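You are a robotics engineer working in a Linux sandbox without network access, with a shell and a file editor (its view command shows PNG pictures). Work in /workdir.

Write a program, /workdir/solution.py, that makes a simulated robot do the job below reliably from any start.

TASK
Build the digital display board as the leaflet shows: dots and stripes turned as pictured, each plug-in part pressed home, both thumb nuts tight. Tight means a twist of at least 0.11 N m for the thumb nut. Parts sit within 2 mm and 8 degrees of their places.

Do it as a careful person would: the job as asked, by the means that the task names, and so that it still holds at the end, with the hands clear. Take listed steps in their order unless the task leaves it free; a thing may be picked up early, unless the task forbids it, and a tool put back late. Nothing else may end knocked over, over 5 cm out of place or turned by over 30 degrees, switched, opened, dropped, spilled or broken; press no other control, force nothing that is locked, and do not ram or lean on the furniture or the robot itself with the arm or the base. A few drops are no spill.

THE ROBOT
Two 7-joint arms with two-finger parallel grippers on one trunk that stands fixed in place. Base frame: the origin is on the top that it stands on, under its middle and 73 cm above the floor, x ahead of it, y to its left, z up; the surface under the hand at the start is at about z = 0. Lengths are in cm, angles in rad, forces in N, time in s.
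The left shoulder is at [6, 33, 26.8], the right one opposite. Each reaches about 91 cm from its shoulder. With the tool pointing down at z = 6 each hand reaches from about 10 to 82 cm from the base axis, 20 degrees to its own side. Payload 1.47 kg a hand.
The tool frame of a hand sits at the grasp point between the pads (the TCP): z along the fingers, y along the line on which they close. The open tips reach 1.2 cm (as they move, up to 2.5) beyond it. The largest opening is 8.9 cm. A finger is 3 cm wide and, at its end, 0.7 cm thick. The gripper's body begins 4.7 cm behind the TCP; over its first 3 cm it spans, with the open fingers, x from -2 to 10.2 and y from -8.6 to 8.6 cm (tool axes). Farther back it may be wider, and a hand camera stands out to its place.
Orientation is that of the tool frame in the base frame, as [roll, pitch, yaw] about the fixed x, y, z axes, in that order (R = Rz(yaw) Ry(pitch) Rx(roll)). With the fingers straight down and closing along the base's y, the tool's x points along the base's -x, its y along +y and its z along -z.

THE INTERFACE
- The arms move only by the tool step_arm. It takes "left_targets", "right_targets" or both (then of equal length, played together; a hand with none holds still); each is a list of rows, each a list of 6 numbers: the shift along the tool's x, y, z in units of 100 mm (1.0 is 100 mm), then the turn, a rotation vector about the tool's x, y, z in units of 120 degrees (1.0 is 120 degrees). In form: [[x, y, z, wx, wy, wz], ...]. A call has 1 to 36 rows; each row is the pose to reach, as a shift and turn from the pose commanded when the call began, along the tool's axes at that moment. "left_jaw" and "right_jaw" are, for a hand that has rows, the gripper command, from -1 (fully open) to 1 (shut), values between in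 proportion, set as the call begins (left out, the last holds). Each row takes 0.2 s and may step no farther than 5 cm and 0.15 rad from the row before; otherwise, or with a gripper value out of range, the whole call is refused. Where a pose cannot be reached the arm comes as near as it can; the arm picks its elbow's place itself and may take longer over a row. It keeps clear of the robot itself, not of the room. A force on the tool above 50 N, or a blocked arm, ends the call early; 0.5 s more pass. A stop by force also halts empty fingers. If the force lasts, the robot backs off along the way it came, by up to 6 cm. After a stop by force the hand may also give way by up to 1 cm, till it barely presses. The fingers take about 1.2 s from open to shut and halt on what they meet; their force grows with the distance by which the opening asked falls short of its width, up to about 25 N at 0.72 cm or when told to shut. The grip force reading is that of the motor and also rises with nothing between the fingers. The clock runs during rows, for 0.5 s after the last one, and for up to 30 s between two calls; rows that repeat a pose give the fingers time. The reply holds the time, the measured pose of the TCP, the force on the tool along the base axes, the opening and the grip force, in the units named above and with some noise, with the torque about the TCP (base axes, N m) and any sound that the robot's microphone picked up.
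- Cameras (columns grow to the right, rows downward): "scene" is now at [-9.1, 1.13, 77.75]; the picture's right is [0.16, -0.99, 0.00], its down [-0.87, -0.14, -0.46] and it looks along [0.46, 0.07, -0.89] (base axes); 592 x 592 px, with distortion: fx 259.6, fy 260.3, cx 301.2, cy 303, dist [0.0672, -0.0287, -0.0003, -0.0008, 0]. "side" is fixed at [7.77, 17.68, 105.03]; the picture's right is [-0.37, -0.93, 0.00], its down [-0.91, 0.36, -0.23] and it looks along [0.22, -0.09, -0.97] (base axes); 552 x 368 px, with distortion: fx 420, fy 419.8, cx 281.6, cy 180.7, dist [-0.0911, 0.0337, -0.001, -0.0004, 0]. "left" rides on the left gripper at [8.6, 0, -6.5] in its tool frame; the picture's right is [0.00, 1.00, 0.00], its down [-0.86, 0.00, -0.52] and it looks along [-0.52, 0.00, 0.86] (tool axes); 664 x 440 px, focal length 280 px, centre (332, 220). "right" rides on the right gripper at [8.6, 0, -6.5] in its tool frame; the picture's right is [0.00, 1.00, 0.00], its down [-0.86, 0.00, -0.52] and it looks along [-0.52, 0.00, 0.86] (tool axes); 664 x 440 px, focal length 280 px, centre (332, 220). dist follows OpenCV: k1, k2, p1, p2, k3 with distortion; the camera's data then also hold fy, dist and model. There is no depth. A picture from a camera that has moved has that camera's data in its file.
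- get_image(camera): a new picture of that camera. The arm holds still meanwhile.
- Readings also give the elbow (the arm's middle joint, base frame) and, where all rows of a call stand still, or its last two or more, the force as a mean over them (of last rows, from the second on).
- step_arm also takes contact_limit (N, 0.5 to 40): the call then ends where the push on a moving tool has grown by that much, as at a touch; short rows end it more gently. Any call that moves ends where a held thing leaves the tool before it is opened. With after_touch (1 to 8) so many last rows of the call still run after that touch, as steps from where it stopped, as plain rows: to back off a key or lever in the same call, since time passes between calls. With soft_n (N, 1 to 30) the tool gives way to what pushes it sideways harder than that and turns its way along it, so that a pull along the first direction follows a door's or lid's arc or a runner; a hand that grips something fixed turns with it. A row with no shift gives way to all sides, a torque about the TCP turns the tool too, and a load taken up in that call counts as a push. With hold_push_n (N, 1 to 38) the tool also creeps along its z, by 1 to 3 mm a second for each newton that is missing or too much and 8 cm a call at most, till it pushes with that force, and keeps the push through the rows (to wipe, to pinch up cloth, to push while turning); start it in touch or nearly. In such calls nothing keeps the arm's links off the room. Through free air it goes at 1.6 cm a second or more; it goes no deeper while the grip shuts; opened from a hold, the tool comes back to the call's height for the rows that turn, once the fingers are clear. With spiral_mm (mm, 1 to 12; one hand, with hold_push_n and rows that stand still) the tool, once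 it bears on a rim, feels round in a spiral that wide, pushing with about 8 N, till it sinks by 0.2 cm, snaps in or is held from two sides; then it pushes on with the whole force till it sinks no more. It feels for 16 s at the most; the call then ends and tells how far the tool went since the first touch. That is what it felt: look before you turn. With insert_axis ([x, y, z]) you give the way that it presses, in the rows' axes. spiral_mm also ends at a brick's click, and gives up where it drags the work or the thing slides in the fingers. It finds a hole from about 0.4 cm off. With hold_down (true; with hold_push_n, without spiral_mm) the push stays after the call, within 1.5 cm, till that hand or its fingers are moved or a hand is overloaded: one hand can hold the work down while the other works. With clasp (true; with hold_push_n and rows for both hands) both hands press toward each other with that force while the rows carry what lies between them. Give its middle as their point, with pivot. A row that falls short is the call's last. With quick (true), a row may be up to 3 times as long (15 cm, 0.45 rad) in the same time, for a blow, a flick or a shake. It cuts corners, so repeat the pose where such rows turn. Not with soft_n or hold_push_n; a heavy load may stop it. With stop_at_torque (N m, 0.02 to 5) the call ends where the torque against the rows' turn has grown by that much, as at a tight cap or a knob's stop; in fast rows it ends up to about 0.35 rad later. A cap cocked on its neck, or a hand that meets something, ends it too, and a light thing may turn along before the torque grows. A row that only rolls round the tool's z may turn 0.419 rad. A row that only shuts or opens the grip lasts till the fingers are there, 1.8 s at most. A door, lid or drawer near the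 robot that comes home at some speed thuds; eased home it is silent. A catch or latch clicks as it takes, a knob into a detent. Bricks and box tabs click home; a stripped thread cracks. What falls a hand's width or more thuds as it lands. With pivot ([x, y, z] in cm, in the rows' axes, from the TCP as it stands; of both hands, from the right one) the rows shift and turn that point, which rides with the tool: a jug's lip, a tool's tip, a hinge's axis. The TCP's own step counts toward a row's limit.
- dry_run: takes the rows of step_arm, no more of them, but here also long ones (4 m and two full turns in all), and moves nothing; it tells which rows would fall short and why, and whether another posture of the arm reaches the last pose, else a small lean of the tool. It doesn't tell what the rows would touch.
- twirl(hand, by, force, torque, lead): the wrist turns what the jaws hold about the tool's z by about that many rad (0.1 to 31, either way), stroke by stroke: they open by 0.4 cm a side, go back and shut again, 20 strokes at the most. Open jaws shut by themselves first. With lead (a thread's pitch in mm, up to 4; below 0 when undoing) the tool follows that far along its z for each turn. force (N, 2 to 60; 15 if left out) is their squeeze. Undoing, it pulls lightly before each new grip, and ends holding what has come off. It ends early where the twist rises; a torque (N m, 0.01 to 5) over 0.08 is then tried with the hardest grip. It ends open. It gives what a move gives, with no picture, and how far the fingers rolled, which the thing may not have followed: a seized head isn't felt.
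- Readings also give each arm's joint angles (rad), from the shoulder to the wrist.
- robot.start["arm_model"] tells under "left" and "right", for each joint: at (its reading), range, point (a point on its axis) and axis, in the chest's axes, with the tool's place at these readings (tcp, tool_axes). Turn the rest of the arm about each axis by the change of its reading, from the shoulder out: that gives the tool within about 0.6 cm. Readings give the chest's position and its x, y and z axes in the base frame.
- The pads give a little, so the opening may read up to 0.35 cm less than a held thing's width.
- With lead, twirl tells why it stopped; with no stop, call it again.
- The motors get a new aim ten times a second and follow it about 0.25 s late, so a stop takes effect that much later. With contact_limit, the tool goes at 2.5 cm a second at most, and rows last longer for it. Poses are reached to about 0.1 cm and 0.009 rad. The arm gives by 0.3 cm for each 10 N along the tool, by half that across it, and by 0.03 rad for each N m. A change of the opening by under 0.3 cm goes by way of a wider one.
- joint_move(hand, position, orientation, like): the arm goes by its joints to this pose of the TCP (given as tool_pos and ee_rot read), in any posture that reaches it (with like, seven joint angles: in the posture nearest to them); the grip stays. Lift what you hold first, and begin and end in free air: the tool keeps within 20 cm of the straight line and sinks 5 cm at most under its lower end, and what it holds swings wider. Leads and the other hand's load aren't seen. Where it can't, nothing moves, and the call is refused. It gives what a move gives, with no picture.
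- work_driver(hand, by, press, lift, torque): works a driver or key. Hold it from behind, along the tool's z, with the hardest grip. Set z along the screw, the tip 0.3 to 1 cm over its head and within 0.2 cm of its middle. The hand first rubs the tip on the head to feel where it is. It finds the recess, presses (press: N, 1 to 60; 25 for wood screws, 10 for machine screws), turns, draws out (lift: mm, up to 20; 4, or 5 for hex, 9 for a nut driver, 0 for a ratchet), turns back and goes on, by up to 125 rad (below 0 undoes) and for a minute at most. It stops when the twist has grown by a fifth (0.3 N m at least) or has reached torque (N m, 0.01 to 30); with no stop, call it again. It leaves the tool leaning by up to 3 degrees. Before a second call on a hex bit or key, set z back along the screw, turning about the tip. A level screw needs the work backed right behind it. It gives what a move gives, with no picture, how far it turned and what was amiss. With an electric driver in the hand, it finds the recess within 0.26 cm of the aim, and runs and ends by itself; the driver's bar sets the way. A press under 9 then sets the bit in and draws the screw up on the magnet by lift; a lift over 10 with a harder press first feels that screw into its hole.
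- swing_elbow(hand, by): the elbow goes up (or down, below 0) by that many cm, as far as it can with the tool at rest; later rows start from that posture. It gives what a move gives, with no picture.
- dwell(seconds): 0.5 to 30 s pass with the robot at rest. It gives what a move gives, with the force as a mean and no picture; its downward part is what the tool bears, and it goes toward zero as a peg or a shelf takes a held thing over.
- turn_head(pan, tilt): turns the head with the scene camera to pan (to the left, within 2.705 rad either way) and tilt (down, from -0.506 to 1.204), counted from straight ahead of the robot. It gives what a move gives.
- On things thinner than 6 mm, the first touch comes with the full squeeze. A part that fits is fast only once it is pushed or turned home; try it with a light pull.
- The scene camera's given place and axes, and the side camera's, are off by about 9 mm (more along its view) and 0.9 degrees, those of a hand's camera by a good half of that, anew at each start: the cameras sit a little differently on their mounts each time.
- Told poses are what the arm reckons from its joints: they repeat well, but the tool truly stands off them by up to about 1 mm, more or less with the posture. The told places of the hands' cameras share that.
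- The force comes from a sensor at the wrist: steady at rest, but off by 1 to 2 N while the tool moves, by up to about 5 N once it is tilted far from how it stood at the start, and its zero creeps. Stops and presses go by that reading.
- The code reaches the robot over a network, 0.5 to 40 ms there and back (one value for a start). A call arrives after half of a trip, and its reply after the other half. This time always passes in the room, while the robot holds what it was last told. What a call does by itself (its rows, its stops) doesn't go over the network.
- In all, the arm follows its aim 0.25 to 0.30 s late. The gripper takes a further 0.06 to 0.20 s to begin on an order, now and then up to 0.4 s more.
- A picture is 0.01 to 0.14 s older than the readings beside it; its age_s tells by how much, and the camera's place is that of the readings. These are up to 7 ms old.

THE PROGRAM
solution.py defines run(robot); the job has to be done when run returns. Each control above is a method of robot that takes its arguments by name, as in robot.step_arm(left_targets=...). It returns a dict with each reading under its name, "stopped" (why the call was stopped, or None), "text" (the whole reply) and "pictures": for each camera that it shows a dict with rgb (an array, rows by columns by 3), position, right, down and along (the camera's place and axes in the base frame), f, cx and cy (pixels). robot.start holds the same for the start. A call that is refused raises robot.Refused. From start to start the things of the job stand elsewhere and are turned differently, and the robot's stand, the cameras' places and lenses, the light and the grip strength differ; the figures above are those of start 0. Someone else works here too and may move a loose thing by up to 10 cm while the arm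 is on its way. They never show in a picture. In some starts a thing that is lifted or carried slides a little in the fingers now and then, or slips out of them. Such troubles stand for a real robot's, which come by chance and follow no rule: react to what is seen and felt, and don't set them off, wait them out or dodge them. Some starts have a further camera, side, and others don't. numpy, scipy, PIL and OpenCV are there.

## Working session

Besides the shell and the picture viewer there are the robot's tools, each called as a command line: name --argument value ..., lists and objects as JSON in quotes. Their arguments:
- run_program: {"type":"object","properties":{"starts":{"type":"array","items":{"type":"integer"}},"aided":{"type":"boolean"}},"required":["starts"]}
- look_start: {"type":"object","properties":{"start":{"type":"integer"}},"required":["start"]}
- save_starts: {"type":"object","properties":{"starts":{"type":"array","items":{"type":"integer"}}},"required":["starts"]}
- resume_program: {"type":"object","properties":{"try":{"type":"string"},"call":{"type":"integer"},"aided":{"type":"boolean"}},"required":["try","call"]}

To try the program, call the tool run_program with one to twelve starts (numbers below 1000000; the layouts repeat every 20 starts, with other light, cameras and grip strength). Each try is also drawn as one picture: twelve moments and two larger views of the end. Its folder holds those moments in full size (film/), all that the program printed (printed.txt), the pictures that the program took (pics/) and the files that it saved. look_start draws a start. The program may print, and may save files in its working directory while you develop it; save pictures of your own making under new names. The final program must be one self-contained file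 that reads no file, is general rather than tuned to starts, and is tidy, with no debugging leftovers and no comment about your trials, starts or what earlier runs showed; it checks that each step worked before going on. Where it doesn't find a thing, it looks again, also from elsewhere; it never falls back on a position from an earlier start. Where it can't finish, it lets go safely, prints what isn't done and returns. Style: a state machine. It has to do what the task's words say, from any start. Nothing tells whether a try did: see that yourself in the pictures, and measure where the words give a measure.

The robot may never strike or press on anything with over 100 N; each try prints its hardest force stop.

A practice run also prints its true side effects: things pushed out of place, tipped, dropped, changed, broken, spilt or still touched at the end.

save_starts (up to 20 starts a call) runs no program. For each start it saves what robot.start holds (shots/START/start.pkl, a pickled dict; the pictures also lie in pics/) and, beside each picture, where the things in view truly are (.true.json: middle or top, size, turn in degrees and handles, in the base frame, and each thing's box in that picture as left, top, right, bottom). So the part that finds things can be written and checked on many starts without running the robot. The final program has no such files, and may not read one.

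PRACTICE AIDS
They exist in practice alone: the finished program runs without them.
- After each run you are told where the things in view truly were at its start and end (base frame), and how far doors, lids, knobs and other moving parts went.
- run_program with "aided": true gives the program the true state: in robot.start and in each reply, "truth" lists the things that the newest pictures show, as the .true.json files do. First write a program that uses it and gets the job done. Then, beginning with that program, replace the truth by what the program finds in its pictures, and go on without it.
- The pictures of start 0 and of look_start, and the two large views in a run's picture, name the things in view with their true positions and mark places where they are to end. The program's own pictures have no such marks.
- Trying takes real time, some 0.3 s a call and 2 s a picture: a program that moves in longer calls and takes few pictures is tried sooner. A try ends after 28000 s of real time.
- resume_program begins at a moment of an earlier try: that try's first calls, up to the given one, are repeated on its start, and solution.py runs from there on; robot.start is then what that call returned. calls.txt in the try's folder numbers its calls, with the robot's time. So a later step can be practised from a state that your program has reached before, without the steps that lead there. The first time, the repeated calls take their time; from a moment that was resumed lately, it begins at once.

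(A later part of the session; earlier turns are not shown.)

```bash
cd /workdir && cat src/i_parts.py
```

```text
# ----------------------------------------------------------------------------
# Finding the parts
# ----------------------------------------------------------------------------

SMALL_KINDS = [kind for kind in KINDS.values() if kind.name != "pane"]
PART_PAINTS = {PAINTS.index(paint) for kind in SMALL_KINDS for solid in kind.body.solids for paint in solid.paints}
PART_COSTS = COSTS[[look_of(paint, upward) for paint in PART_PAINTS for upward in (0, 1)]].min(0)
POSSIBLE, BELIEVABLE, SURE = 0.4, 0.7, 1.2


@dataclass(eq=False)
class Part:
    """A part as the pictures show it: `score` tells of its colours, `match` of those per pixel, `share` of its edges."""

    kind: Kind
    pose: np.ndarray
    leaning: bool = False
    score: float = 0.0
    match: float = 0.0
    share: float = 0.0
    inspected: bool = False

    middle = property(lambda self: apply(self.pose, self.kind.middle))
    thing = property(lambda self: (self.kind.shape, self.pose))
    belief = property(lambda self: self.match * self.share * (2 if self.kind.name == "cell" and self.share > 0.4 else 1))
    merit = property(lambda self: self.score * (0.5 + self.share) * (0.9 if self.leaning else 1.05 if self.pose[2, 2] > 0.99 else 1))

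    def telling_sides(self):
        """For a part on its side, the headings of the faces that tell which way round it lies."""
        if abs(self.pose[2, 2]) > 0.7 or not self.kind.pins or (self.kind.spins > 1 and not self.kind.round):
            return []
        return [heading(self.pose[:3, 2]) + 180 * end for end in range(1 + self.kind.round)]

    def overlaps(self, other):
        points = apply(inv(other.pose) @ self.pose, self.kind.body.skin(0.3)[0])
        return np.mean(other.kind.body.distance(points) < -0.05) > 0.1 or np.linalg.norm(self.middle - other.middle) < 0.4


def misfit(part, place):
    """How far a part's middle is from where it would be at a place, and by how many degrees it is turned from it."""
    kind = part.kind
    turn = min(np.linalg.norm(rotvec((inv(place @ T) @ part.pose)[:3, :3])) for T in kind.same)
    if kind.name == "buzzer" or kind.spins > 2:
        turn = min(turn, np.radians(min(angle_between((place @ T)[:3, 2], part.pose[:3, 2]) for T in kind.same)))
    return part.middle - apply(place, kind.middle), np.degrees(turn)


class Relief:
    """The height of the things on the table, on a fine grid."""

    STEP, UNIT, CORNER, SIZE = 0.1, 0.025, np.array([-8.0, -68.0]), np.array([800, 1300])

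    def __init__(self, things, under=None):
        self.heights = np.zeros(self.SIZE, np.uint8) if under is None else under.heights.copy()
        self.widened = {0: self.heights}
        for shape, T in things:
            for solid in shape.solids:
                if not solid.flat:
                    self._add(apply(T, solid.corners), solid.normals @ T[:3, :3].T, solid.offsets, T[:3, 3])

    def _add(self, corners, normals, offsets, origin):
        cells = (corners[:, :2] - self.CORNER) / self.STEP
        low, high = np.maximum(np.floor(cells.min(0)), 0).astype(int), np.minimum(np.ceil(cells.max(0)) + 1, self.SIZE).astype(int)
        if (high <= low).any():
            return
        mask = np.zeros(high - low, np.uint8)
        cv2.fillConvexPoly(mask, cv2.convexHull(np.round((cells - low)[:, ::-1] * 8).astype(np.int32)), 1, shift=3)
        places = (np.argwhere(mask) + low) * self.STEP + self.CORNER
        up = normals[:, 2] > 0.2
        tops = (((offsets + normals @ origin)[up] - places @ normals[up, :2].T) / normals[up, 2]).min(1)
        window = self.heights[low[0]:high[0], low[1]:high[1]]
        window[mask > 0] = np.maximum(window[mask > 0], np.round(np.minimum(tops, corners[:, 2].max()) / self.UNIT).clip(0, 255))

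    def cells(self, points):
        i, j = (np.clip((points[..., k] - self.CORNER[k]) / self.STEP + 0.5, 0, self.SIZE[k] - 1).astype(np.int32) for k in (0, 1))
        return i * np.int32(self.SIZE[1]) + j

    def over(self, cells, margin):
        """The greatest height within the margin round each cell; the least for a margin below 0."""
        n = round(margin / self.STEP)
        if n not in self.widened:
            brush = cv2.getStructuringElement(cv2.MORPH_ELLIPSE if abs(n) < 7 else cv2.MORPH_RECT, (2 * abs(n) + 1,) * 2)
            self.widened[n] = (cv2.dilate if n > 0 else cv2.erode)(self.heights, brush)
        return self.widened[n].ravel()[cells] * np.float32(self.UNIT)

    def at(self, points, margin=0.0):
        return self.over(self.cells(points), margin)

    def under_balls(self, centres, radii):
        """How far each of the spheres (... x k x 3) is above the things."""
        cells = self.cells(centres)
        return np.stack([centres[..., k, 2] - np.maximum(self.over(cells[..., k], np.ceil(1.2 * r) / 2) + r, self.over(cells[..., k], np.ceil(r)) + 0.7 * r)
                         for k, r in enumerate(radii)], -1)


def best_views(views, point, radius, count):
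    """The views that show the most of what lies round the point."""
    ring = point + np.c_[circle(0, 0, radius, 8), np.zeros(8)]
    worth = np.array([view.sees(ring).mean() ** 2 / np.sum((view.eye[:3, 3] - point) ** 2) for view in views])
    return [views[i] for i in np.argsort(-worth)[:count] if worth[i] >= 0.15 * worth.max()]


def around(things, point, radius):
    return [(shape, T) for shape, T in things if shape.distance(apply(inv(T), point)) < radius]


def lying_poses(kind, rest, point):
    """Poses of a part in one of its rests, round about a point of the surface that bears it."""
    upright = abs(rest[2, 2]) > 0.99
    turns = [0] if kind.round and upright else np.arange(0, 360 if not upright or kind.spins == 1 else 180, 20 if kind.body.radius < 1.6 else 15)
    steps = np.linspace(-0.5, 0.5, 3 if kind.body.radius < 1.3 else 5) * kind.body.radius
    poses = np.repeat([pose(point, rot(Z, turn)) @ rest for turn in turns], len(steps) ** 2, 0)
    poses[:, :2, 3] += np.tile([(x, y) for x in steps for y in steps], (len(turns), 1))
    return poses


def lookalikes(kind, T, leaning):
    """The poses in which the part's body fills the same room as at T; unless it leans, only those that rest as T does."""
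    turns = range(0, 360 // kind.spins, 15 if kind.round else 180)
    spins = pose(), pose(R=rot(Z, 180))
    flips = [np.eye(3), rot(np.cross(T[2, :3], Z) + 1e-6 * X, 180) @ rot(Z, 180) if kind.round else rot(X, 180)][:2 - kind.flips]
    poses = np.array([T @ kind.turned(flip @ rot(Z, turn)) for turn in turns for flip in flips])
    if leaning:
        return poses
    rolls = kind.round and abs(T[2, 2]) < 0.1
    return poses[[rolls or any(other[2, :3] @ (T @ spin)[2, :3] > 0.98 for spin in spins) for other in poses]]


def play_of(kind, T, leaning, shift, turn):
    """How a part may move from T: a round one that lies on its side may also roll."""
    if leaning:
        return free(shift, turn)
    rolls = kind.round and kind.pins and abs(T[2, 2]) < 0.1
    return np.vstack([level(shift, turn), np.r_[0, 0, 0, turn * T[:3, 2]]])[:3 + bool(rolls)]


def weighed(views, kind, T, leaning, share):
    (score,), (area,) = likeness(views, kind.shape, T, min(0.07 * max(1, kind.body.radius / 3), 0.2), shaded=True)
    return Part(kind, T, leaning, score, score / (area + 1), share)


def fitted(views, kind, T, leaning, others):
    """The part that fits the pictures best near the pose T, either resting as in T or leaning on something."""
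    play = play_of(kind, T, leaning, 0.2, 0.25 / max(kind.body.radius, 2))
    step = 0.2 * max(1, kind.body.radius / 4)
    T = climb(lambda poses: likeness(views, kind.body, poses, step)[0], T, apply(T, kind.middle), play, 7 if leaning else 4, 64 if leaning else 40)
    T = snug(views, kind.body, T, play / 2, (3, 2.5), others)[0]
    poses = lookalikes(kind, T, leaning)
    parts = []
    for T in poses[np.argsort(-likeness(views, kind.shape, poses, step / 2.5, shaded=True)[0])[:1 if kind.round else 2]]:
        T, share = snug(views, kind.body, T, play_of(kind, T, leaning, 0.1, 0.1), (2, 1.5), others)
        parts.append(weighed(views, kind, T, leaning, share))
    return max(parts, key=lambda part: part.merit)


def tumbled(views, part):
    """The best of many poses that are turned any way round about a part's middle."""
    moves = np.c_[RANDOM.normal(0, 0.15, (900, 3)), Rotation.random(900, RANDOM).as_rotvec()]
    poses = nudged(part.pose, part.middle, moves)
    return poses[likeness(views, part.kind.body, poses, 0.25)[0].argmax()]


def recognise(views, kinds, point, relief, others):
    """The parts that may explain the pictures round a point, the best first."""
    floors = {round(float(relief.at(point, margin)), 1) for margin in (-0.8, 0, 0.8)}
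    starts = []
    for kind in kinds:
        for rest in kind.rests:
            for floor in floors:
                poses = lying_poses(kind, rest, np.r_[point[:2], floor])
                scores = likeness(views[:3], kind.body, poses, 0.3 if kind.body.radius < 1.5 else 0.42)[0]
                starts.append((scores.max(), kind, poses[scores.argmax()]))
    starts = sorted(starts, key=lambda start: -start[0])[:5]
    starts = [(kind, T) for score, kind, T in starts if score > 0.6 * starts[0][0]]
    parts = [fitted(views, kind, T, False, others) for kind, T in starts]
    if any(shape.distance(apply(inv(T), point)) < 2 for shape, T in others):
        parts += [fitted(views, kind, T, True, others) for kind, T in starts[:2]]
        best = max(parts, key=lambda part: part.merit, default=None)
        if best and 0.25 < best.belief < 1.5:
            parts.append(fitted(views, best.kind, tumbled(views, best), True, others))
    return sorted(parts, key=lambda part: -part.merit)


def plan_round(centre, length, width):
    return centre * [1, 1, 0] + np.stack(np.meshgrid(np.arange(-length, length, 0.25), np.arange(-width, width, 0.25), [0.0], indexing="ij"), -1)[:, :, 0]


class Table:
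    """What is known of the things on the table."""

    def __init__(self, board):
        self.fixtures = {BOARD: board}
        self.loose, self.seated = [], {}

    board = property(lambda self: self.fixtures[BOARD])
    parts = property(lambda self: self.loose + [Part(seat.kind, self.board @ place) for seat, place in self.seated.items()])

    def things(self, without=()):
        parts = sorted((part for part in self.parts if part not in without), key=lambda part: part.middle[2])
        return list(self.fixtures.items()) + [part.thing for part in parts]

    def relief(self, without=()):
        return Relief([thing for thing in self.things(without) if thing[0] is not LEAFLET])

    def find_fixtures(self, views):
        for shape, model, headings in ((LEAFLET, LEAFLET, range(-40, 41, 4)), (FOAM, FOAM, range(0, 360, 5)), (RACK, FULL_RACK, range(0, 360, 5))):
            self.fixtures.pop(shape, None)
            for view in views:
                view.expect(self.things())
            T, share = seek(views, model, headings)
            if share > 0.25:
                self.fixtures[shape] = T
        self.fixtures = dict(sorted(self.fixtures.items(), key=lambda item: item[0] is not LEAFLET))

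    def adjust_fixture(self, shape, views):
        """Fit a fixture to new pictures, since each arm and posture has its own small error."""
        T = self.fixtures[shape]
        others = [part.thing for part in self.parts if shape.distance(apply(inv(T), part.middle)) < 2]
        T, share = snug(views, shape, lined_up(views, shape, T, 0.45, others), level(0.08, 0.005), (2, 1.5), others)
        if share > 0.3:
            self.fixtures[shape] = T
        return share

    def follow_fixture(self, shape, views):
        """Find a fixture that has been moved."""
        T = self.fixtures.pop(shape)
        for view in views:
            view.expect(list(self.fixtures.items()))
        found, share = seek(views, shape)
        self.fixtures[shape] = found if share > 0.4 else T
        note("follow", share)
        return share > 0.4

    def map(self, views):
        """Find all the things anew."""
        self.loose = []
        if self.adjust_fixture(BOARD, best_views(views, self.board[:3, 3], 6, 4)) < 0.3:
            self.follow_fixture(BOARD, views)
        self.find_fixtures(views)
        self.find_at_home(views)
        self.find_missing(views, plan_round(self.board[:3, 3], 30, 48))

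    def find_missing(self, views, places):
        for keen in (False, True):
            if self.missing():
                self.find_parts(views, places, keen)

    def doubtful(self):
        """The parts not yet seen from close by that may be taken for what they are not."""
        def spare(kind):
            return self.count(kind) > sum(seat.kind is kind for seat in SEATS)

        return sorted((part for part in self.loose if not part.inspected and (part.belief < SURE or spare(part.kind))), key=lambda part: part.belief)

    def unseated(self):
        """The small kinds of which parts may still lie about."""
        return [kind for kind in SMALL_KINDS if any(seat.kind is kind and seat not in self.seated for seat in SEATS)]

    def count(self, kind):
        return sum(part.kind is kind and part.belief > SURE for part in self.loose) + sum(seat.kind is kind for seat in self.seated)

    def missing(self):
        return [kind for kind in SMALL_KINDS if self.count(kind) < sum(seat.kind is kind for seat in SEATS)]

    def _admit(self, part, keen=False):
        """Take a part into the map. `keen` accepts a poor likeness if such a part is missing."""
        least = POSSIBLE if keen and part.kind in self.missing() else BELIEVABLE
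        if part.belief < least or any(part.overlaps(other) for other in self.parts):
            return False
        self.loose.append(part)
        return True

    def _expect(self, views):
        for view in views:
            view.expect(list(self.fixtures.items()))
            for part in self.parts:
                view.overlook(part.kind.shape.solids, part.pose)

    def find_at_home(self, views):
        """Look for parts where the rack keeps them."""
        for name, home in HOMES.items():
            kind = KINDS[name]
            if RACK in self.fixtures and not any(part.kind is kind for part in self.parts):
                T = self.fixtures[RACK] @ home
                near = best_views(views, T[:3, 3], kind.body.radius / 2, 4)
                self._expect(near)
                self._admit(fitted(near, kind, T, name != "pane", [(RACK, self.fixtures[RACK])]))

    def find_parts(self, views, places, keen=False):
        """Add the parts that the views show at the places (n x m x 3), wherever the known things leave pixels unexplained."""
        self._expect(views)
        ground = Relief([thing for thing in self.fixtures.items() if thing[0] is not LEAFLET])
        points = places + (ground.at(places)[..., None] + 0.65) * Z
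        lookups = []
        for view in views:
            at = view.offsets(view.project(points))
            weight = ~view.blocked.ravel()[at] * (20 / np.linalg.norm(points - view.eye[:3, 3], axis=2)) ** 4
            lookups.append((view, at, weight.astype(np.float32)))
        untried = (STAND.distance(points) > 0.6) & (points[..., 0] > 1)
        seen = sum(weight for *_, weight in lookups) + 0.1
        for _ in range(4 + places.size // 4000):
            odd = sum(weight * np.clip(view.ground.ravel()[at] - PART_COSTS[view.bins.ravel()[at]], -2, 4) for view, at, weight in lookups)
            odd = cv2.GaussianBlur(odd / seen, (0, 0), 1.3) * untried
            if odd.max() < (0.5 if keen else 1.2):
                break
            point = points.reshape(-1, 3)[odd.argmax()]
            untried &= np.linalg.norm(points - point, axis=2) > 0.8
            kinds = [kind for kind in self.unseated() if kind.name != "cell" or kind in self.missing()]
            found = recognise(best_views(views, point, 1.0, 4), kinds, point, ground, around(self.things(), point, 4))
            if found and self._admit(found[0], keen):
                for view in views:
                    view.overlook(found[0].kind.shape.solids, found[0].pose)

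    def review(self, views, part, afresh=False):
        """Fit a known part to new pictures; `afresh` also weighs its other rests. Gives None and forgets it if it's gone."""
        self.loose.remove(part)
        self._expect(views)
        others = around(self.things(), part.middle, 2 + part.kind.body.radius)
        found = [fitted(views, part.kind, part.pose, part.leaning, others)]
        if part.kind in SMALL_KINDS and (afresh or found[0].belief < SURE):
            ground = Relief([thing for thing in self.fixtures.items() if thing[0] is not LEAFLET])
            found += recognise(views, [part.kind] if found[0].belief > 1.5 else self.unseated(), part.middle, ground, others)
        best = max(found, key=lambda part: part.merit)
        best.inspected = afresh
        if best.kind.name == "buzzer" and min(best.pose[2, 2], part.pose[2, 2]) > 0.97:  # its pins are hidden
            best.pose = best.pose @ pose(R=rot(Z, heading(part.pose[:3, 0]) - heading(best.pose[:3, 0])))
        note("review", part.kind.name, "->", best.kind.name, best.middle.round(2), f"up {best.pose[2, 2]:.2f} yaw {heading(best.pose[:3, 0]):.0f} m {best.match:.1f} s {best.share:.2f} l {best.leaning:d}",
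             "moved", (best.middle - part.middle).round(2))
        return best if self._admit(best, keen=True) else None

    def _sighting(self, views, kind, T, play, others):
        T, share = snug(views, kind.body, T, play, (4, 3, 2, 1.5), others)
        return weighed(views, kind, T, False, share)

    def track(self, part, T, view, earlier):
        """Where a part is that was last seen at T, from a new view and earlier ones; None if it has moved."""
        self.loose.remove(part)
        self._expect([view])
        others = around(self.things(), part.middle, 2 + part.kind.body.radius)
        self.loose.append(part)
        seen = self._sighting([view], part.kind, T, level(0.12, 0.02), others)
        note("track", (seen.pose - T)[:3, 3].round(2), f"m {seen.match:.1f} s {seen.share:.2f}")
        if seen.match < 0.3 or seen.share < 0.3:
            return None
        if earlier:
            return snug([view, *earlier], part.kind.body, seen.pose, np.vstack([level(0.05, 0.02), 0.03 * np.eye(6)[2]]), (2, 1.5), others)[0]
        return seen.pose

    def shows(self, views, kind, T):
        """Whether the views show a part of that kind at the pose T."""
        self._expect(views)
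        seen = self._sighting(views, kind, T, level(0.06, 0.02), around(self.things(), T[:3, 3], 2 + kind.body.radius))
        note("shows", (seen.pose - T)[:3, 3].round(2), f"m {seen.match:.1f} s {seen.share:.2f}")
        return seen.match > -0.3 and seen.share > 0.45 and np.linalg.norm((seen.pose - T)[:3, 3]) < 0.18
```

```bash
cd /workdir && cat src/e_view.py src/h_scene.py
```

```text
# ----------------------------------------------------------------------------
# Pictures
# ----------------------------------------------------------------------------

# How each paint looks: mean and spread of log red/green, log green/blue and log brightness against the table nearby.
LOOKS = {
    "wood": [(0.25, 0.29, 0.0, 0.03, 0.04, 0.08, 0.97), (0.22, 0.21, -0.03, 0.03, 0.05, 0.14, 0.03)],
    "pine": [(0.23, 0.31, 0.02, 0.03, 0.04, 0.11, 1.0)],
    "pink": [(0.39, -0.05, 0.08, 0.03, 0.03, 0.1, 1.0)],
    "green": [(-0.41, 0.29, -0.43, 0.07, 0.04, 0.1, 0.49), (-0.58, 0.38, -0.44, 0.06, 0.04, 0.1, 0.31),
              (-0.23, 0.18, -0.32, 0.08, 0.05, 0.19, 0.2)],
    "navy": [(-0.2, -0.3, -0.33, 0.04, 0.04, 0.11, 0.52), (-0.11, -0.22, -0.36, 0.04, 0.04, 0.12, 0.48)],
    "paper": [(0.03, 0.02, 0.25, 0.04, 0.04, 0.2, 1.0)],
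    "print": [(0.03, 0.02, 0.25, 0.04, 0.04, 0.2, 0.5), (-0.3, 0.2, -0.3, 0.3, 0.2, 0.4, 0.5)],
    "black": [(0.05, -0.01, -0.62, 0.03, 0.03, 0.17, 0.79), (0.18, 0.15, -0.44, 0.04, 0.06, 0.31, 0.16),
              (0.06, 0.02, -0.13, 0.03, 0.03, 0.33, 0.06)],
    "face": [(0.07, 0.02, -0.6, 0.04, 0.04, 0.16, 0.67), (0.08, 0.05, 0.07, 0.03, 0.03, 0.35, 0.33)],
    "white": [(0.06, 0.04, 0.49, 0.03, 0.03, 0.14, 0.87), (0.06, 0.03, -0.35, 0.03, 0.03, 0.33, 0.13)],
    "grey": [(0.07, 0.02, 0.38, 0.03, 0.04, 0.17, 0.84), (0.0, -0.08, 0.12, 0.04, 0.04, 0.31, 0.16)],
    "text": [(0.04, 0.02, 0.02, 0.02, 0.03, 0.17, 0.76), (0.05, 0.0, -0.51, 0.03, 0.03, 0.16, 0.24)],
    "red": [(0.95, 0.14, -0.35, 0.08, 0.06, 0.13, 0.6), (0.61, 0.13, -0.11, 0.17, 0.11, 0.22, 0.4)],
    "yellow": [(0.2, 0.94, 0.13, 0.03, 0.14, 0.12, 0.71), (0.17, 0.58, 0.27, 0.05, 0.18, 0.15, 0.29)],
    "orange": [(0.41, 0.79, 0.04, 0.04, 0.14, 0.13, 0.76), (0.32, 0.42, 0.16, 0.04, 0.09, 0.18, 0.24)],
    "blue": [(-0.29, -0.52, -0.25, 0.08, 0.05, 0.14, 0.45), (-0.11, -0.39, -0.05, 0.07, 0.08, 0.2, 0.23),
             (0.06, -0.16, 0.16, 0.08, 0.13, 0.25, 0.14), (-0.02, -0.56, -0.15, 0.1, 0.07, 0.15, 0.18)],
    "brown": [(0.54, 0.21, -0.43, 0.07, 0.06, 0.14, 0.64), (0.28, 0.11, 0.0, 0.09, 0.07, 0.19, 0.36)],
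    "stripe": [(0.06, 0.0, 0.45, 0.04, 0.05, 0.15, 0.92), (0.0, -0.18, 0.13, 0.04, 0.07, 0.25, 0.08)],
    "metal": [(0.06, 0.01, 0.31, 0.04, 0.04, 0.2, 0.68), (0.17, 0.16, 0.12, 0.03, 0.05, 0.21, 0.27),
              (-0.06, -0.02, -0.08, 0.07, 0.09, 0.29, 0.05)],
    "lid": [(0.2, 0.14, 0.14, 0.04, 0.07, 0.15, 0.52), (0.07, -0.01, 0.41, 0.03, 0.05, 0.18, 0.48)],
    "nylon": [(0.07, 0.04, 0.4, 0.03, 0.04, 0.14, 0.7), (0.12, 0.12, 0.31, 0.03, 0.04, 0.19, 0.3)],
    "wire": [(0.2, 0.15, -0.07, 0.04, 0.06, 0.22, 0.55), (0.08, 0.01, 0.39, 0.04, 0.05, 0.23, 0.29),
             (0.12, -0.1, -0.2, 0.1, 0.1, 0.24, 0.16)],
    "mirror": [(0.16, 0.2, 0.32, 0.03, 0.03, 0.13, 0.6), (0.16, 0.2, 0.32, 0.03, 0.03, 0.13, 0.3),
               (0.09, 0.04, 0.42, 0.03, 0.04, 0.13, 0.1)],
    "brass": [(0.25, 0.66, -0.09, 0.03, 0.08, 0.21, 0.79), (0.05, 0.29, 0.55, 0.05, 0.22, 0.14, 0.21)],
    "knurl": [(0.37, 0.9, -0.2, 0.03, 0.13, 0.13, 0.57), (0.24, 0.45, 0.16, 0.04, 0.16, 0.13, 0.43)],
    "glass": [(1.05, 0.16, -1.33, 0.02, 0.07, 0.16, 0.5), (0.92, 0.11, -1.1, 0.1, 0.09, 0.24, 0.2),
              (0.56, 0.04, -1.2, 0.13, 0.05, 0.22, 0.3)],
    "hole": [(0.05, 0.06, -0.11, 0.03, 0.04, 0.47, 0.77), (0.26, 0.73, -0.39, 0.05, 0.15, 0.29, 0.23)],
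    "pit": [(0.05, -0.01, -1.05, 0.03, 0.03, 0.38, 0.91), (0.57, -0.08, -0.74, 0.11, 0.03, 0.35, 0.09)],
    "pins": [(0.16, 0.14, -0.16, 0.03, 0.04, 0.29, 0.55), (0.12, 0.05, -0.58, 0.04, 0.05, 0.25, 0.1),
             (0.25, 0.3, -0.05, 0.04, 0.06, 0.19, 0.1), (0.06, 0.02, 0.42, 0.04, 0.04, 0.22, 0.25)],
}
PAINTS = list(LOOKS)
# Shade darkens a paint and tints it like the table. Odds of each depth of shade on level, slanted and upright faces:
SHADES = np.outer([0, 0.25, 0.5, 0.75, 1, 1.25], [0.11, 0.13, -0.7])
SHADE_ODDS = np.array([[0.85, 0.1, 0.03, 0.012, 0.005, 0.003], [0.3, 0.3, 0.2, 0.12, 0.06, 0.02], [0.03, 0.08, 0.17, 0.3, 0.3, 0.12]])
# The large surfaces by which the light is judged (table, foam, board, fixture): mean look and spread of the hue.
GROUNDS = np.float32([[0.25, 0.3, 0, 0.035, 0.04], [0.39, -0.04, 0.06, 0.04, 0.04], [-0.45, 0.33, -0.45, 0.16, 0.08], [-0.16, -0.26, -0.38, 0.07, 0.06]])

# Colours are binned, more finely near that of the table; the last bin stands for pixels that tell nothing.
BINS = np.array([44, 44, 28])
BIN_MIDDLE, BIN_SCALE, BIN_STEP = np.array([0.2, 0.2, -0.3]), np.array([0.2, 0.2, 1.0]), np.array([0.1, 0.11, 0.085])
BLIND = BINS.prod()


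def colour_bins(features):
    index = np.clip(np.arcsinh((features - BIN_MIDDLE) / BIN_SCALE) / BIN_STEP + BINS / 2, 0, BINS - 1).astype(np.uint16)
    return ((index[..., 0] * BINS[1] + index[..., 1]) * BINS[2] + index[..., 2]).astype(np.uint16)


def paint_costs():
    """For each paint, slope of the face and colour bin, how unlikely the face is to look like that."""
    scales = [BIN_MIDDLE[i] + BIN_SCALE[i] * np.sinh((np.arange(BINS[i]) + 0.5 - BINS[i] / 2) * BIN_STEP[i]) for i in range(3)]
    table = np.zeros((len(PAINTS), len(SHADE_ODDS), BLIND + 1), np.float32)
    for rows, blobs in zip(table, LOOKS.values()):
        blobs = np.array(blobs)
        means = blobs[:, :3] + SHADES[:, None]
        bells = [np.exp(-0.5 * ((scales[i] - means[..., i, None]) / blobs[:, 3 + i, None]) ** 2) / blobs[:, 3 + i, None] for i in range(3)]
        density = np.einsum("k,ska,skb,skc->sabc", blobs[:, 6], *bells).reshape(len(SHADES), -1)
        rows[:, :-1] = -np.log(SHADE_ODDS @ density + 3)
    return table.reshape(-1, BLIND + 1)


COSTS = paint_costs()


def look_of(paints, upward):
    """The rows of COSTS for paints on faces whose normals have these upward parts."""
    return 3 * paints + (upward < 0.85) + (upward < 0.3)


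def log_colour(rgb):
    r, g, b = cv2.split(np.log(cv2.GaussianBlur(rgb.astype(np.float32), (0, 0), 0.6) + 8))
    return cv2.merge([r - g, g - b, (r + 2 * g + b) / 4])


def colour_cast(colour):
    """By how much a picture's hues are off, going by the table, the paper and the other large surfaces."""
    chroma = colour[::5, ::5, :2][colour[::5, ::5, 2] > np.log(55)]
    hues = np.arange(-1.2, 1.21, 0.02)
    counts = np.histogram2d(*chroma.T, [hues, hues])[0].astype(np.float32)
    grid = np.stack(np.meshgrid(hues[20:-20], hues[20:-20], indexing="ij"), -1)
    surfaces = np.vstack([GROUNDS, LOOKS["paper"][0][:5]])
    odds = np.exp(-0.5 * (((grid[:, :, None] - surfaces[:, :2]) / surfaces[:, 3:]) ** 2).sum(3)) @ [60, 10, 8, 8, 35]
    fit = cv2.matchTemplate(counts, np.log1p(odds).astype(np.float32), cv2.TM_CCORR)
    casts = grid[:len(fit), :len(fit)] + 0.41
    cast = casts.reshape(-1, 2)[np.argmax(fit * np.exp(-np.sum(casts ** 2, 2)))]
    table = np.linalg.norm(chroma - GROUNDS[0, :2] - cast, axis=1) < 0.08
    return np.float32(np.median(chroma[table], axis=0) - GROUNDS[0, :2] if table.any() else cast)


def told_pose(picture):
    axes = np.array([picture["right"], picture["down"], picture["along"]], float).T
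    return pose(picture["position"], Rotation.from_matrix(axes).as_matrix())


class Camera:
    """A hand camera: where the robot says it is mounted, how far off it truly sits, and its colour cast."""

    def __init__(self, picture, tool):
        self.told_mount = inv(tool) @ told_pose(picture)
        self.error = np.eye(4)
        self.focal, self.centre = float(picture["f"]), np.float32([picture["cx"], picture["cy"]]) - 0.5
        self.casts = []

    def balance(self, colour):
        """Take the colour cast out of a picture, going by this and the first few others."""
        if len(self.casts) < 9:
            self.casts.append(colour_cast(colour))
        colour[..., :2] -= np.median(self.casts, axis=0)


class View:
    """A picture from a hand camera, with what is known to be in the way."""

    def __init__(self, picture, camera, tool, opening, balls, held=None):
        self.rgb = np.asarray(picture["rgb"])
        self.smooth = cv2.GaussianBlur(self.rgb, (0, 0), 0.7)
        self.camera, self.opening, self.balls = camera, opening, balls
        self.tool, self.held = tool, held
        self.size = np.array(self.rgb.shape[1::-1])
        self.blocked = self.colours = self.bins = self.ground = None
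        self.develop()

    eye = property(lambda self: self.tool @ self.camera.told_mount @ self.camera.error)

    def develop(self):
        self.blocked = self._blocked()
        self.colours = self._colours()

    def pixels(self, local):
        return local[..., :2] / np.maximum(local[..., 2:], 0.5) * self.camera.focal + self.camera.centre

    def project(self, points):
        return self.pixels(apply(inv(self.eye), points))

    def rays(self, pixels):
        flat = (np.asarray(pixels, float) - self.camera.centre) / self.camera.focal
        return unit(np.concatenate([flat, np.ones_like(flat[..., :1])], -1)) @ self.eye[:3, :3].T

    def at_height(self, pixels, z):
        rays, origin = self.rays(pixels), self.eye[:3, 3]
        return origin + rays * (z - origin[2]) / np.minimum(rays[..., 2:], -1e-3)

    def offsets(self, pixels):
        """Places in the flattened picture; those outside it fall on its blind border."""
        u, v = (np.clip(pixels[..., i] + 0.5, 0, self.size[i] - 1).astype(np.int32) for i in (0, 1))
        return v * np.int32(self.size[0]) + u

    def sees(self, points):
        return ~self.blocked.ravel()[self.offsets(self.project(points))]

    def grid(self, step):
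        return np.stack(np.meshgrid(*[(np.arange(n // step) + 0.5) * step - 0.5 for n in self.size]), -1)

    def enlarged(self, coarse):
        return cv2.resize(coarse, tuple(self.size), interpolation=cv2.INTER_LINEAR)

    def draw(self, canvas, solids, T, value=None):
        """Fill in the faces that the solids turn to the camera, with the value or their paints."""
        local = inv(self.eye) @ T
        eye = inv(local)[:3, 3]
        for solid in solids:
            corners = apply(local, solid.corners)
            for k in np.flatnonzero(solid.normals @ eye > solid.offsets):
                loop = in_front(corners[solid.faces[k]])
                if len(loop) > 2:
                    outline = np.round(self.pixels(loop) * 8).astype(np.int32)
                    look = look_of(PAINTS.index(solid.paints[k]), T[2, :3] @ solid.normals[k])
                    cv2.fillConvexPoly(canvas, outline, int(look) if value is None else value, shift=3)

    def expect(self, things):
        """Work out how well the table and the things on it, as (shape, pose) from the bottom up, explain each pixel."""
        self.bins = self.colours.copy()
        paints = np.full(self.bins.shape, look_of(PAINTS.index("wood"), 1), np.uint8)
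        for shape, T in things:
            self.draw(paints, shape.in_drawing_order(apply(inv(T), self.eye[:3, 3])), T)
        near = np.ones((3, 3), np.uint8)
        layers = paints, cv2.dilate(paints, near), cv2.erode(paints, near)
        self.ground = np.minimum.reduce([COSTS[layer, self.bins] for layer in layers]).astype(np.float16)
        for shape, T in things:
            if shape is LEAFLET:
                self.overlook(shape.solids, shifted(T, -0.3 * T[:3, 0]))
        return paints

    def overlook(self, solids, T):
        """From now on the pixels that show these solids tell nothing."""
        mask = np.zeros(self.bins.shape, np.uint8)
        self.draw(mask, solids, T, 1)
        covered = cv2.dilate(mask, np.ones((5, 5), np.uint8)) > 0
        self.bins[covered], self.ground[covered] = BLIND, 0

    def _blocked(self):
        """The pixels that show the robot itself or what it holds."""
        rays = self.rays(self.grid(4))
        reach = self.balls[:, :3] - self.eye[:3, 3]
        along = rays @ reach.T
        arms = ((np.sum(reach ** 2, 1) - along ** 2 < self.balls[:, 3] ** 2) & (along > 0)).any(2)
        mask = self.enlarged(arms.astype(np.uint8))
        self.draw(mask, STAND.solids, np.eye(4), 1)
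        self.draw(mask, finger_solids(self.opening), self.tool, 1)
        if self.held:
            self.draw(mask, self.held[0].shape.solids, self.tool @ self.held[1], 1)
        mask = cv2.dilate(mask, np.ones((9, 9) if self.camera.error[:3, 3].any() else (29, 29), np.uint8))
        mask[[0, -1]] = mask[:, [0, -1]] = 1
        return mask > 0

    def _colours(self):
        """Each pixel's colour, with the light that falls there taken out."""
        colour = log_colour(self.rgb)
        self.camera.balance(colour)
        small = colour[2::4, 2::4]
        match = np.exp(-0.25 * (((small[:, :, None, :2] - GROUNDS[:, :2]) / GROUNDS[:, 3:]) ** 2).sum(3))
        samples, trust = small[..., 2] - GROUNDS[match.argmax(2), 2], match.max(2) * ~self.blocked[2::4, 2::4]
        light = np.full_like(samples, np.sum(samples * trust) / (trust.sum() + 1e-6))
        for blur, slack in ((12, 1.0), (5, 0.35), (3, 0.2)):
            weight = trust * np.exp(-0.5 * ((samples - light) / slack) ** 2)
            light = (cv2.GaussianBlur(samples * weight, (0, 0), blur) + 0.02 * light) / (cv2.GaussianBlur(weight, (0, 0), blur) + 0.02)
        colour[..., 2] -= self.enlarged(light)
        return np.where(self.blocked, BLIND, colour_bins(colour)).astype(np.uint16)


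def in_front(loop, near=1.0):
    """The part of a polygon, in camera axes, that lies in front of the camera."""
    if loop[:, 2].min() >= near:
        return loop
    kept = []
    for a, b in zip(loop, np.roll(loop, -1, 0)):
        if a[2] >= near:
            kept.append(a)
        if (a[2] < near) != (b[2] < near):
            kept.append(a + (b - a) * (near - a[2]) / (b[2] - a[2]))
    return np.array(kept)

# ----------------------------------------------------------------------------
# Finding the fixtures
# ----------------------------------------------------------------------------

FACING_ROBOT = rot(Z, -90)
PLAN_STEP = 0.5
PLAN = np.stack(np.meshgrid(np.arange(-5, 70, PLAN_STEP), np.arange(-65, 60, PLAN_STEP), [0.0], indexing="ij"), -1)[:, :, 0]


def rough_board(pictures):
    """Where pictures of any camera show a green board with a navy rim, or None."""
    green, navy, bare = np.zeros((3, *PLAN.shape[:2]), np.float32)
    for picture in pictures:
        local = apply(inv(told_pose(picture)), PLAN + 1.3 * Z)
        flat = local[..., :2] / np.maximum(local[..., 2:], 1)
        square = np.sum(flat ** 2, -1, keepdims=True)
        k1, k2 = picture.get("dist", (0, 0))[:2]
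        pixels = flat * (1 + k1 * square + k2 * square ** 2) * picture["f"] + [picture["cx"], picture["cy"]]
        pixels = np.where((square < 2.2) & (local[..., 2:] > 1), pixels, -9).astype(np.float32)
        colour = log_colour(np.asarray(picture["rgb"]))
        a, b = cv2.split(cv2.remap(colour[..., :2] - colour_cast(colour), pixels, None, cv2.INTER_LINEAR))
        green += (a < -0.15) & (b > 0.05)
        navy += (a < -0.08) & (b < -0.15)
        bare += (a > 0.13) & (b > 0.18)

    def within(layer, length, width):
        size = int(length / PLAN_STEP) | 1, int(width / PLAN_STEP) | 1
        return cv2.boxFilter(layer, -1, size, normalize=False, borderType=cv2.BORDER_CONSTANT) * PLAN_STEP ** 2

    score = (2 * within(green, 19, 12) - within(green, 29, 20) + 2 * (within(navy, 24, 14) - within(navy, 17, 10))
             - within(bare, 22, 12))
    return pose(PLAN.reshape(-1, 3)[score.argmax()], FACING_ROBOT) if score.max() > 25 else None


def evidence(views, paint, z):
    """For each point of the plan at the height z, how much better the paint explains it than what is known so far."""
    total, count = np.zeros((2, *PLAN.shape[:2]), np.float32)
    for view in views:
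        at = view.offsets(view.project(PLAN + z * Z))
        bins = view.bins.ravel()[at]
        weight = (bins != BLIND) * (20 / np.linalg.norm(PLAN - view.eye[:3, 3], axis=2)) ** 4
        total += weight * (view.ground.ravel()[at] - COSTS[look_of(paint, 1), bins])
        count += weight
    return total / (count + 0.05)


def seek(views, shape, headings=range(0, 360, 5)):
    """Where a large thing stands on the table, and the share of its edges that are found there."""
    points, areas, paints = shape.skin(0.5)
    low = (areas[:, 2] > 0) & (points[:, 2] < 4)
    layers = {layer: evidence(views, *layer) for layer in set(zip(paints[low], np.round(points[low, 2] + 0.01)))}
    half = int(np.linalg.norm(points[low], axis=1).max() / PLAN_STEP) + 6
    starts = []
    for degrees in headings:
        cells = np.round(points @ rot(Z, degrees)[:2].T / PLAN_STEP).astype(int) + half
        score = 0
        for (paint, z), layer in layers.items():
            stencil = np.zeros((2 * half + 1, 2 * half + 1), np.float32)
            chosen = low & (paints == paint) & (np.round(points[:, 2] + 0.01) == z)
            np.add.at(stencil, tuple(cells[chosen].T), areas[chosen, 2])
            stencil -= 0.8 * cv2.GaussianBlur(stencil, (0, 0), 3)
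            score = score + cv2.filter2D(layer, -1, stencil, borderType=cv2.BORDER_CONSTANT)
        starts.append((score.max(), pose(PLAN.reshape(-1, 3)[score.argmax()], rot(Z, degrees))))
    fits = []
    for _ in range(2):
        if starts:
            T = max(starts, key=lambda start: start[0])[1]
            starts = [start for start in starts if angle_between(start[1][:3, 0], T[:3, 0]) > 45]
            near = sorted(views, key=lambda view: -view.sees(apply(T, points[low][::7])).sum())[:5]
            T = climb(lambda poses: likeness(near, shape, poses, 0.6)[0], T, T[:3, 3], level(0.5, 0.04), 6, 60)
            fits.append(snug(near, shape, T, level(0.3, 0.02), (5, 3, 2, 1.5)))
    return max(fits, key=lambda fit: fit[1])
```

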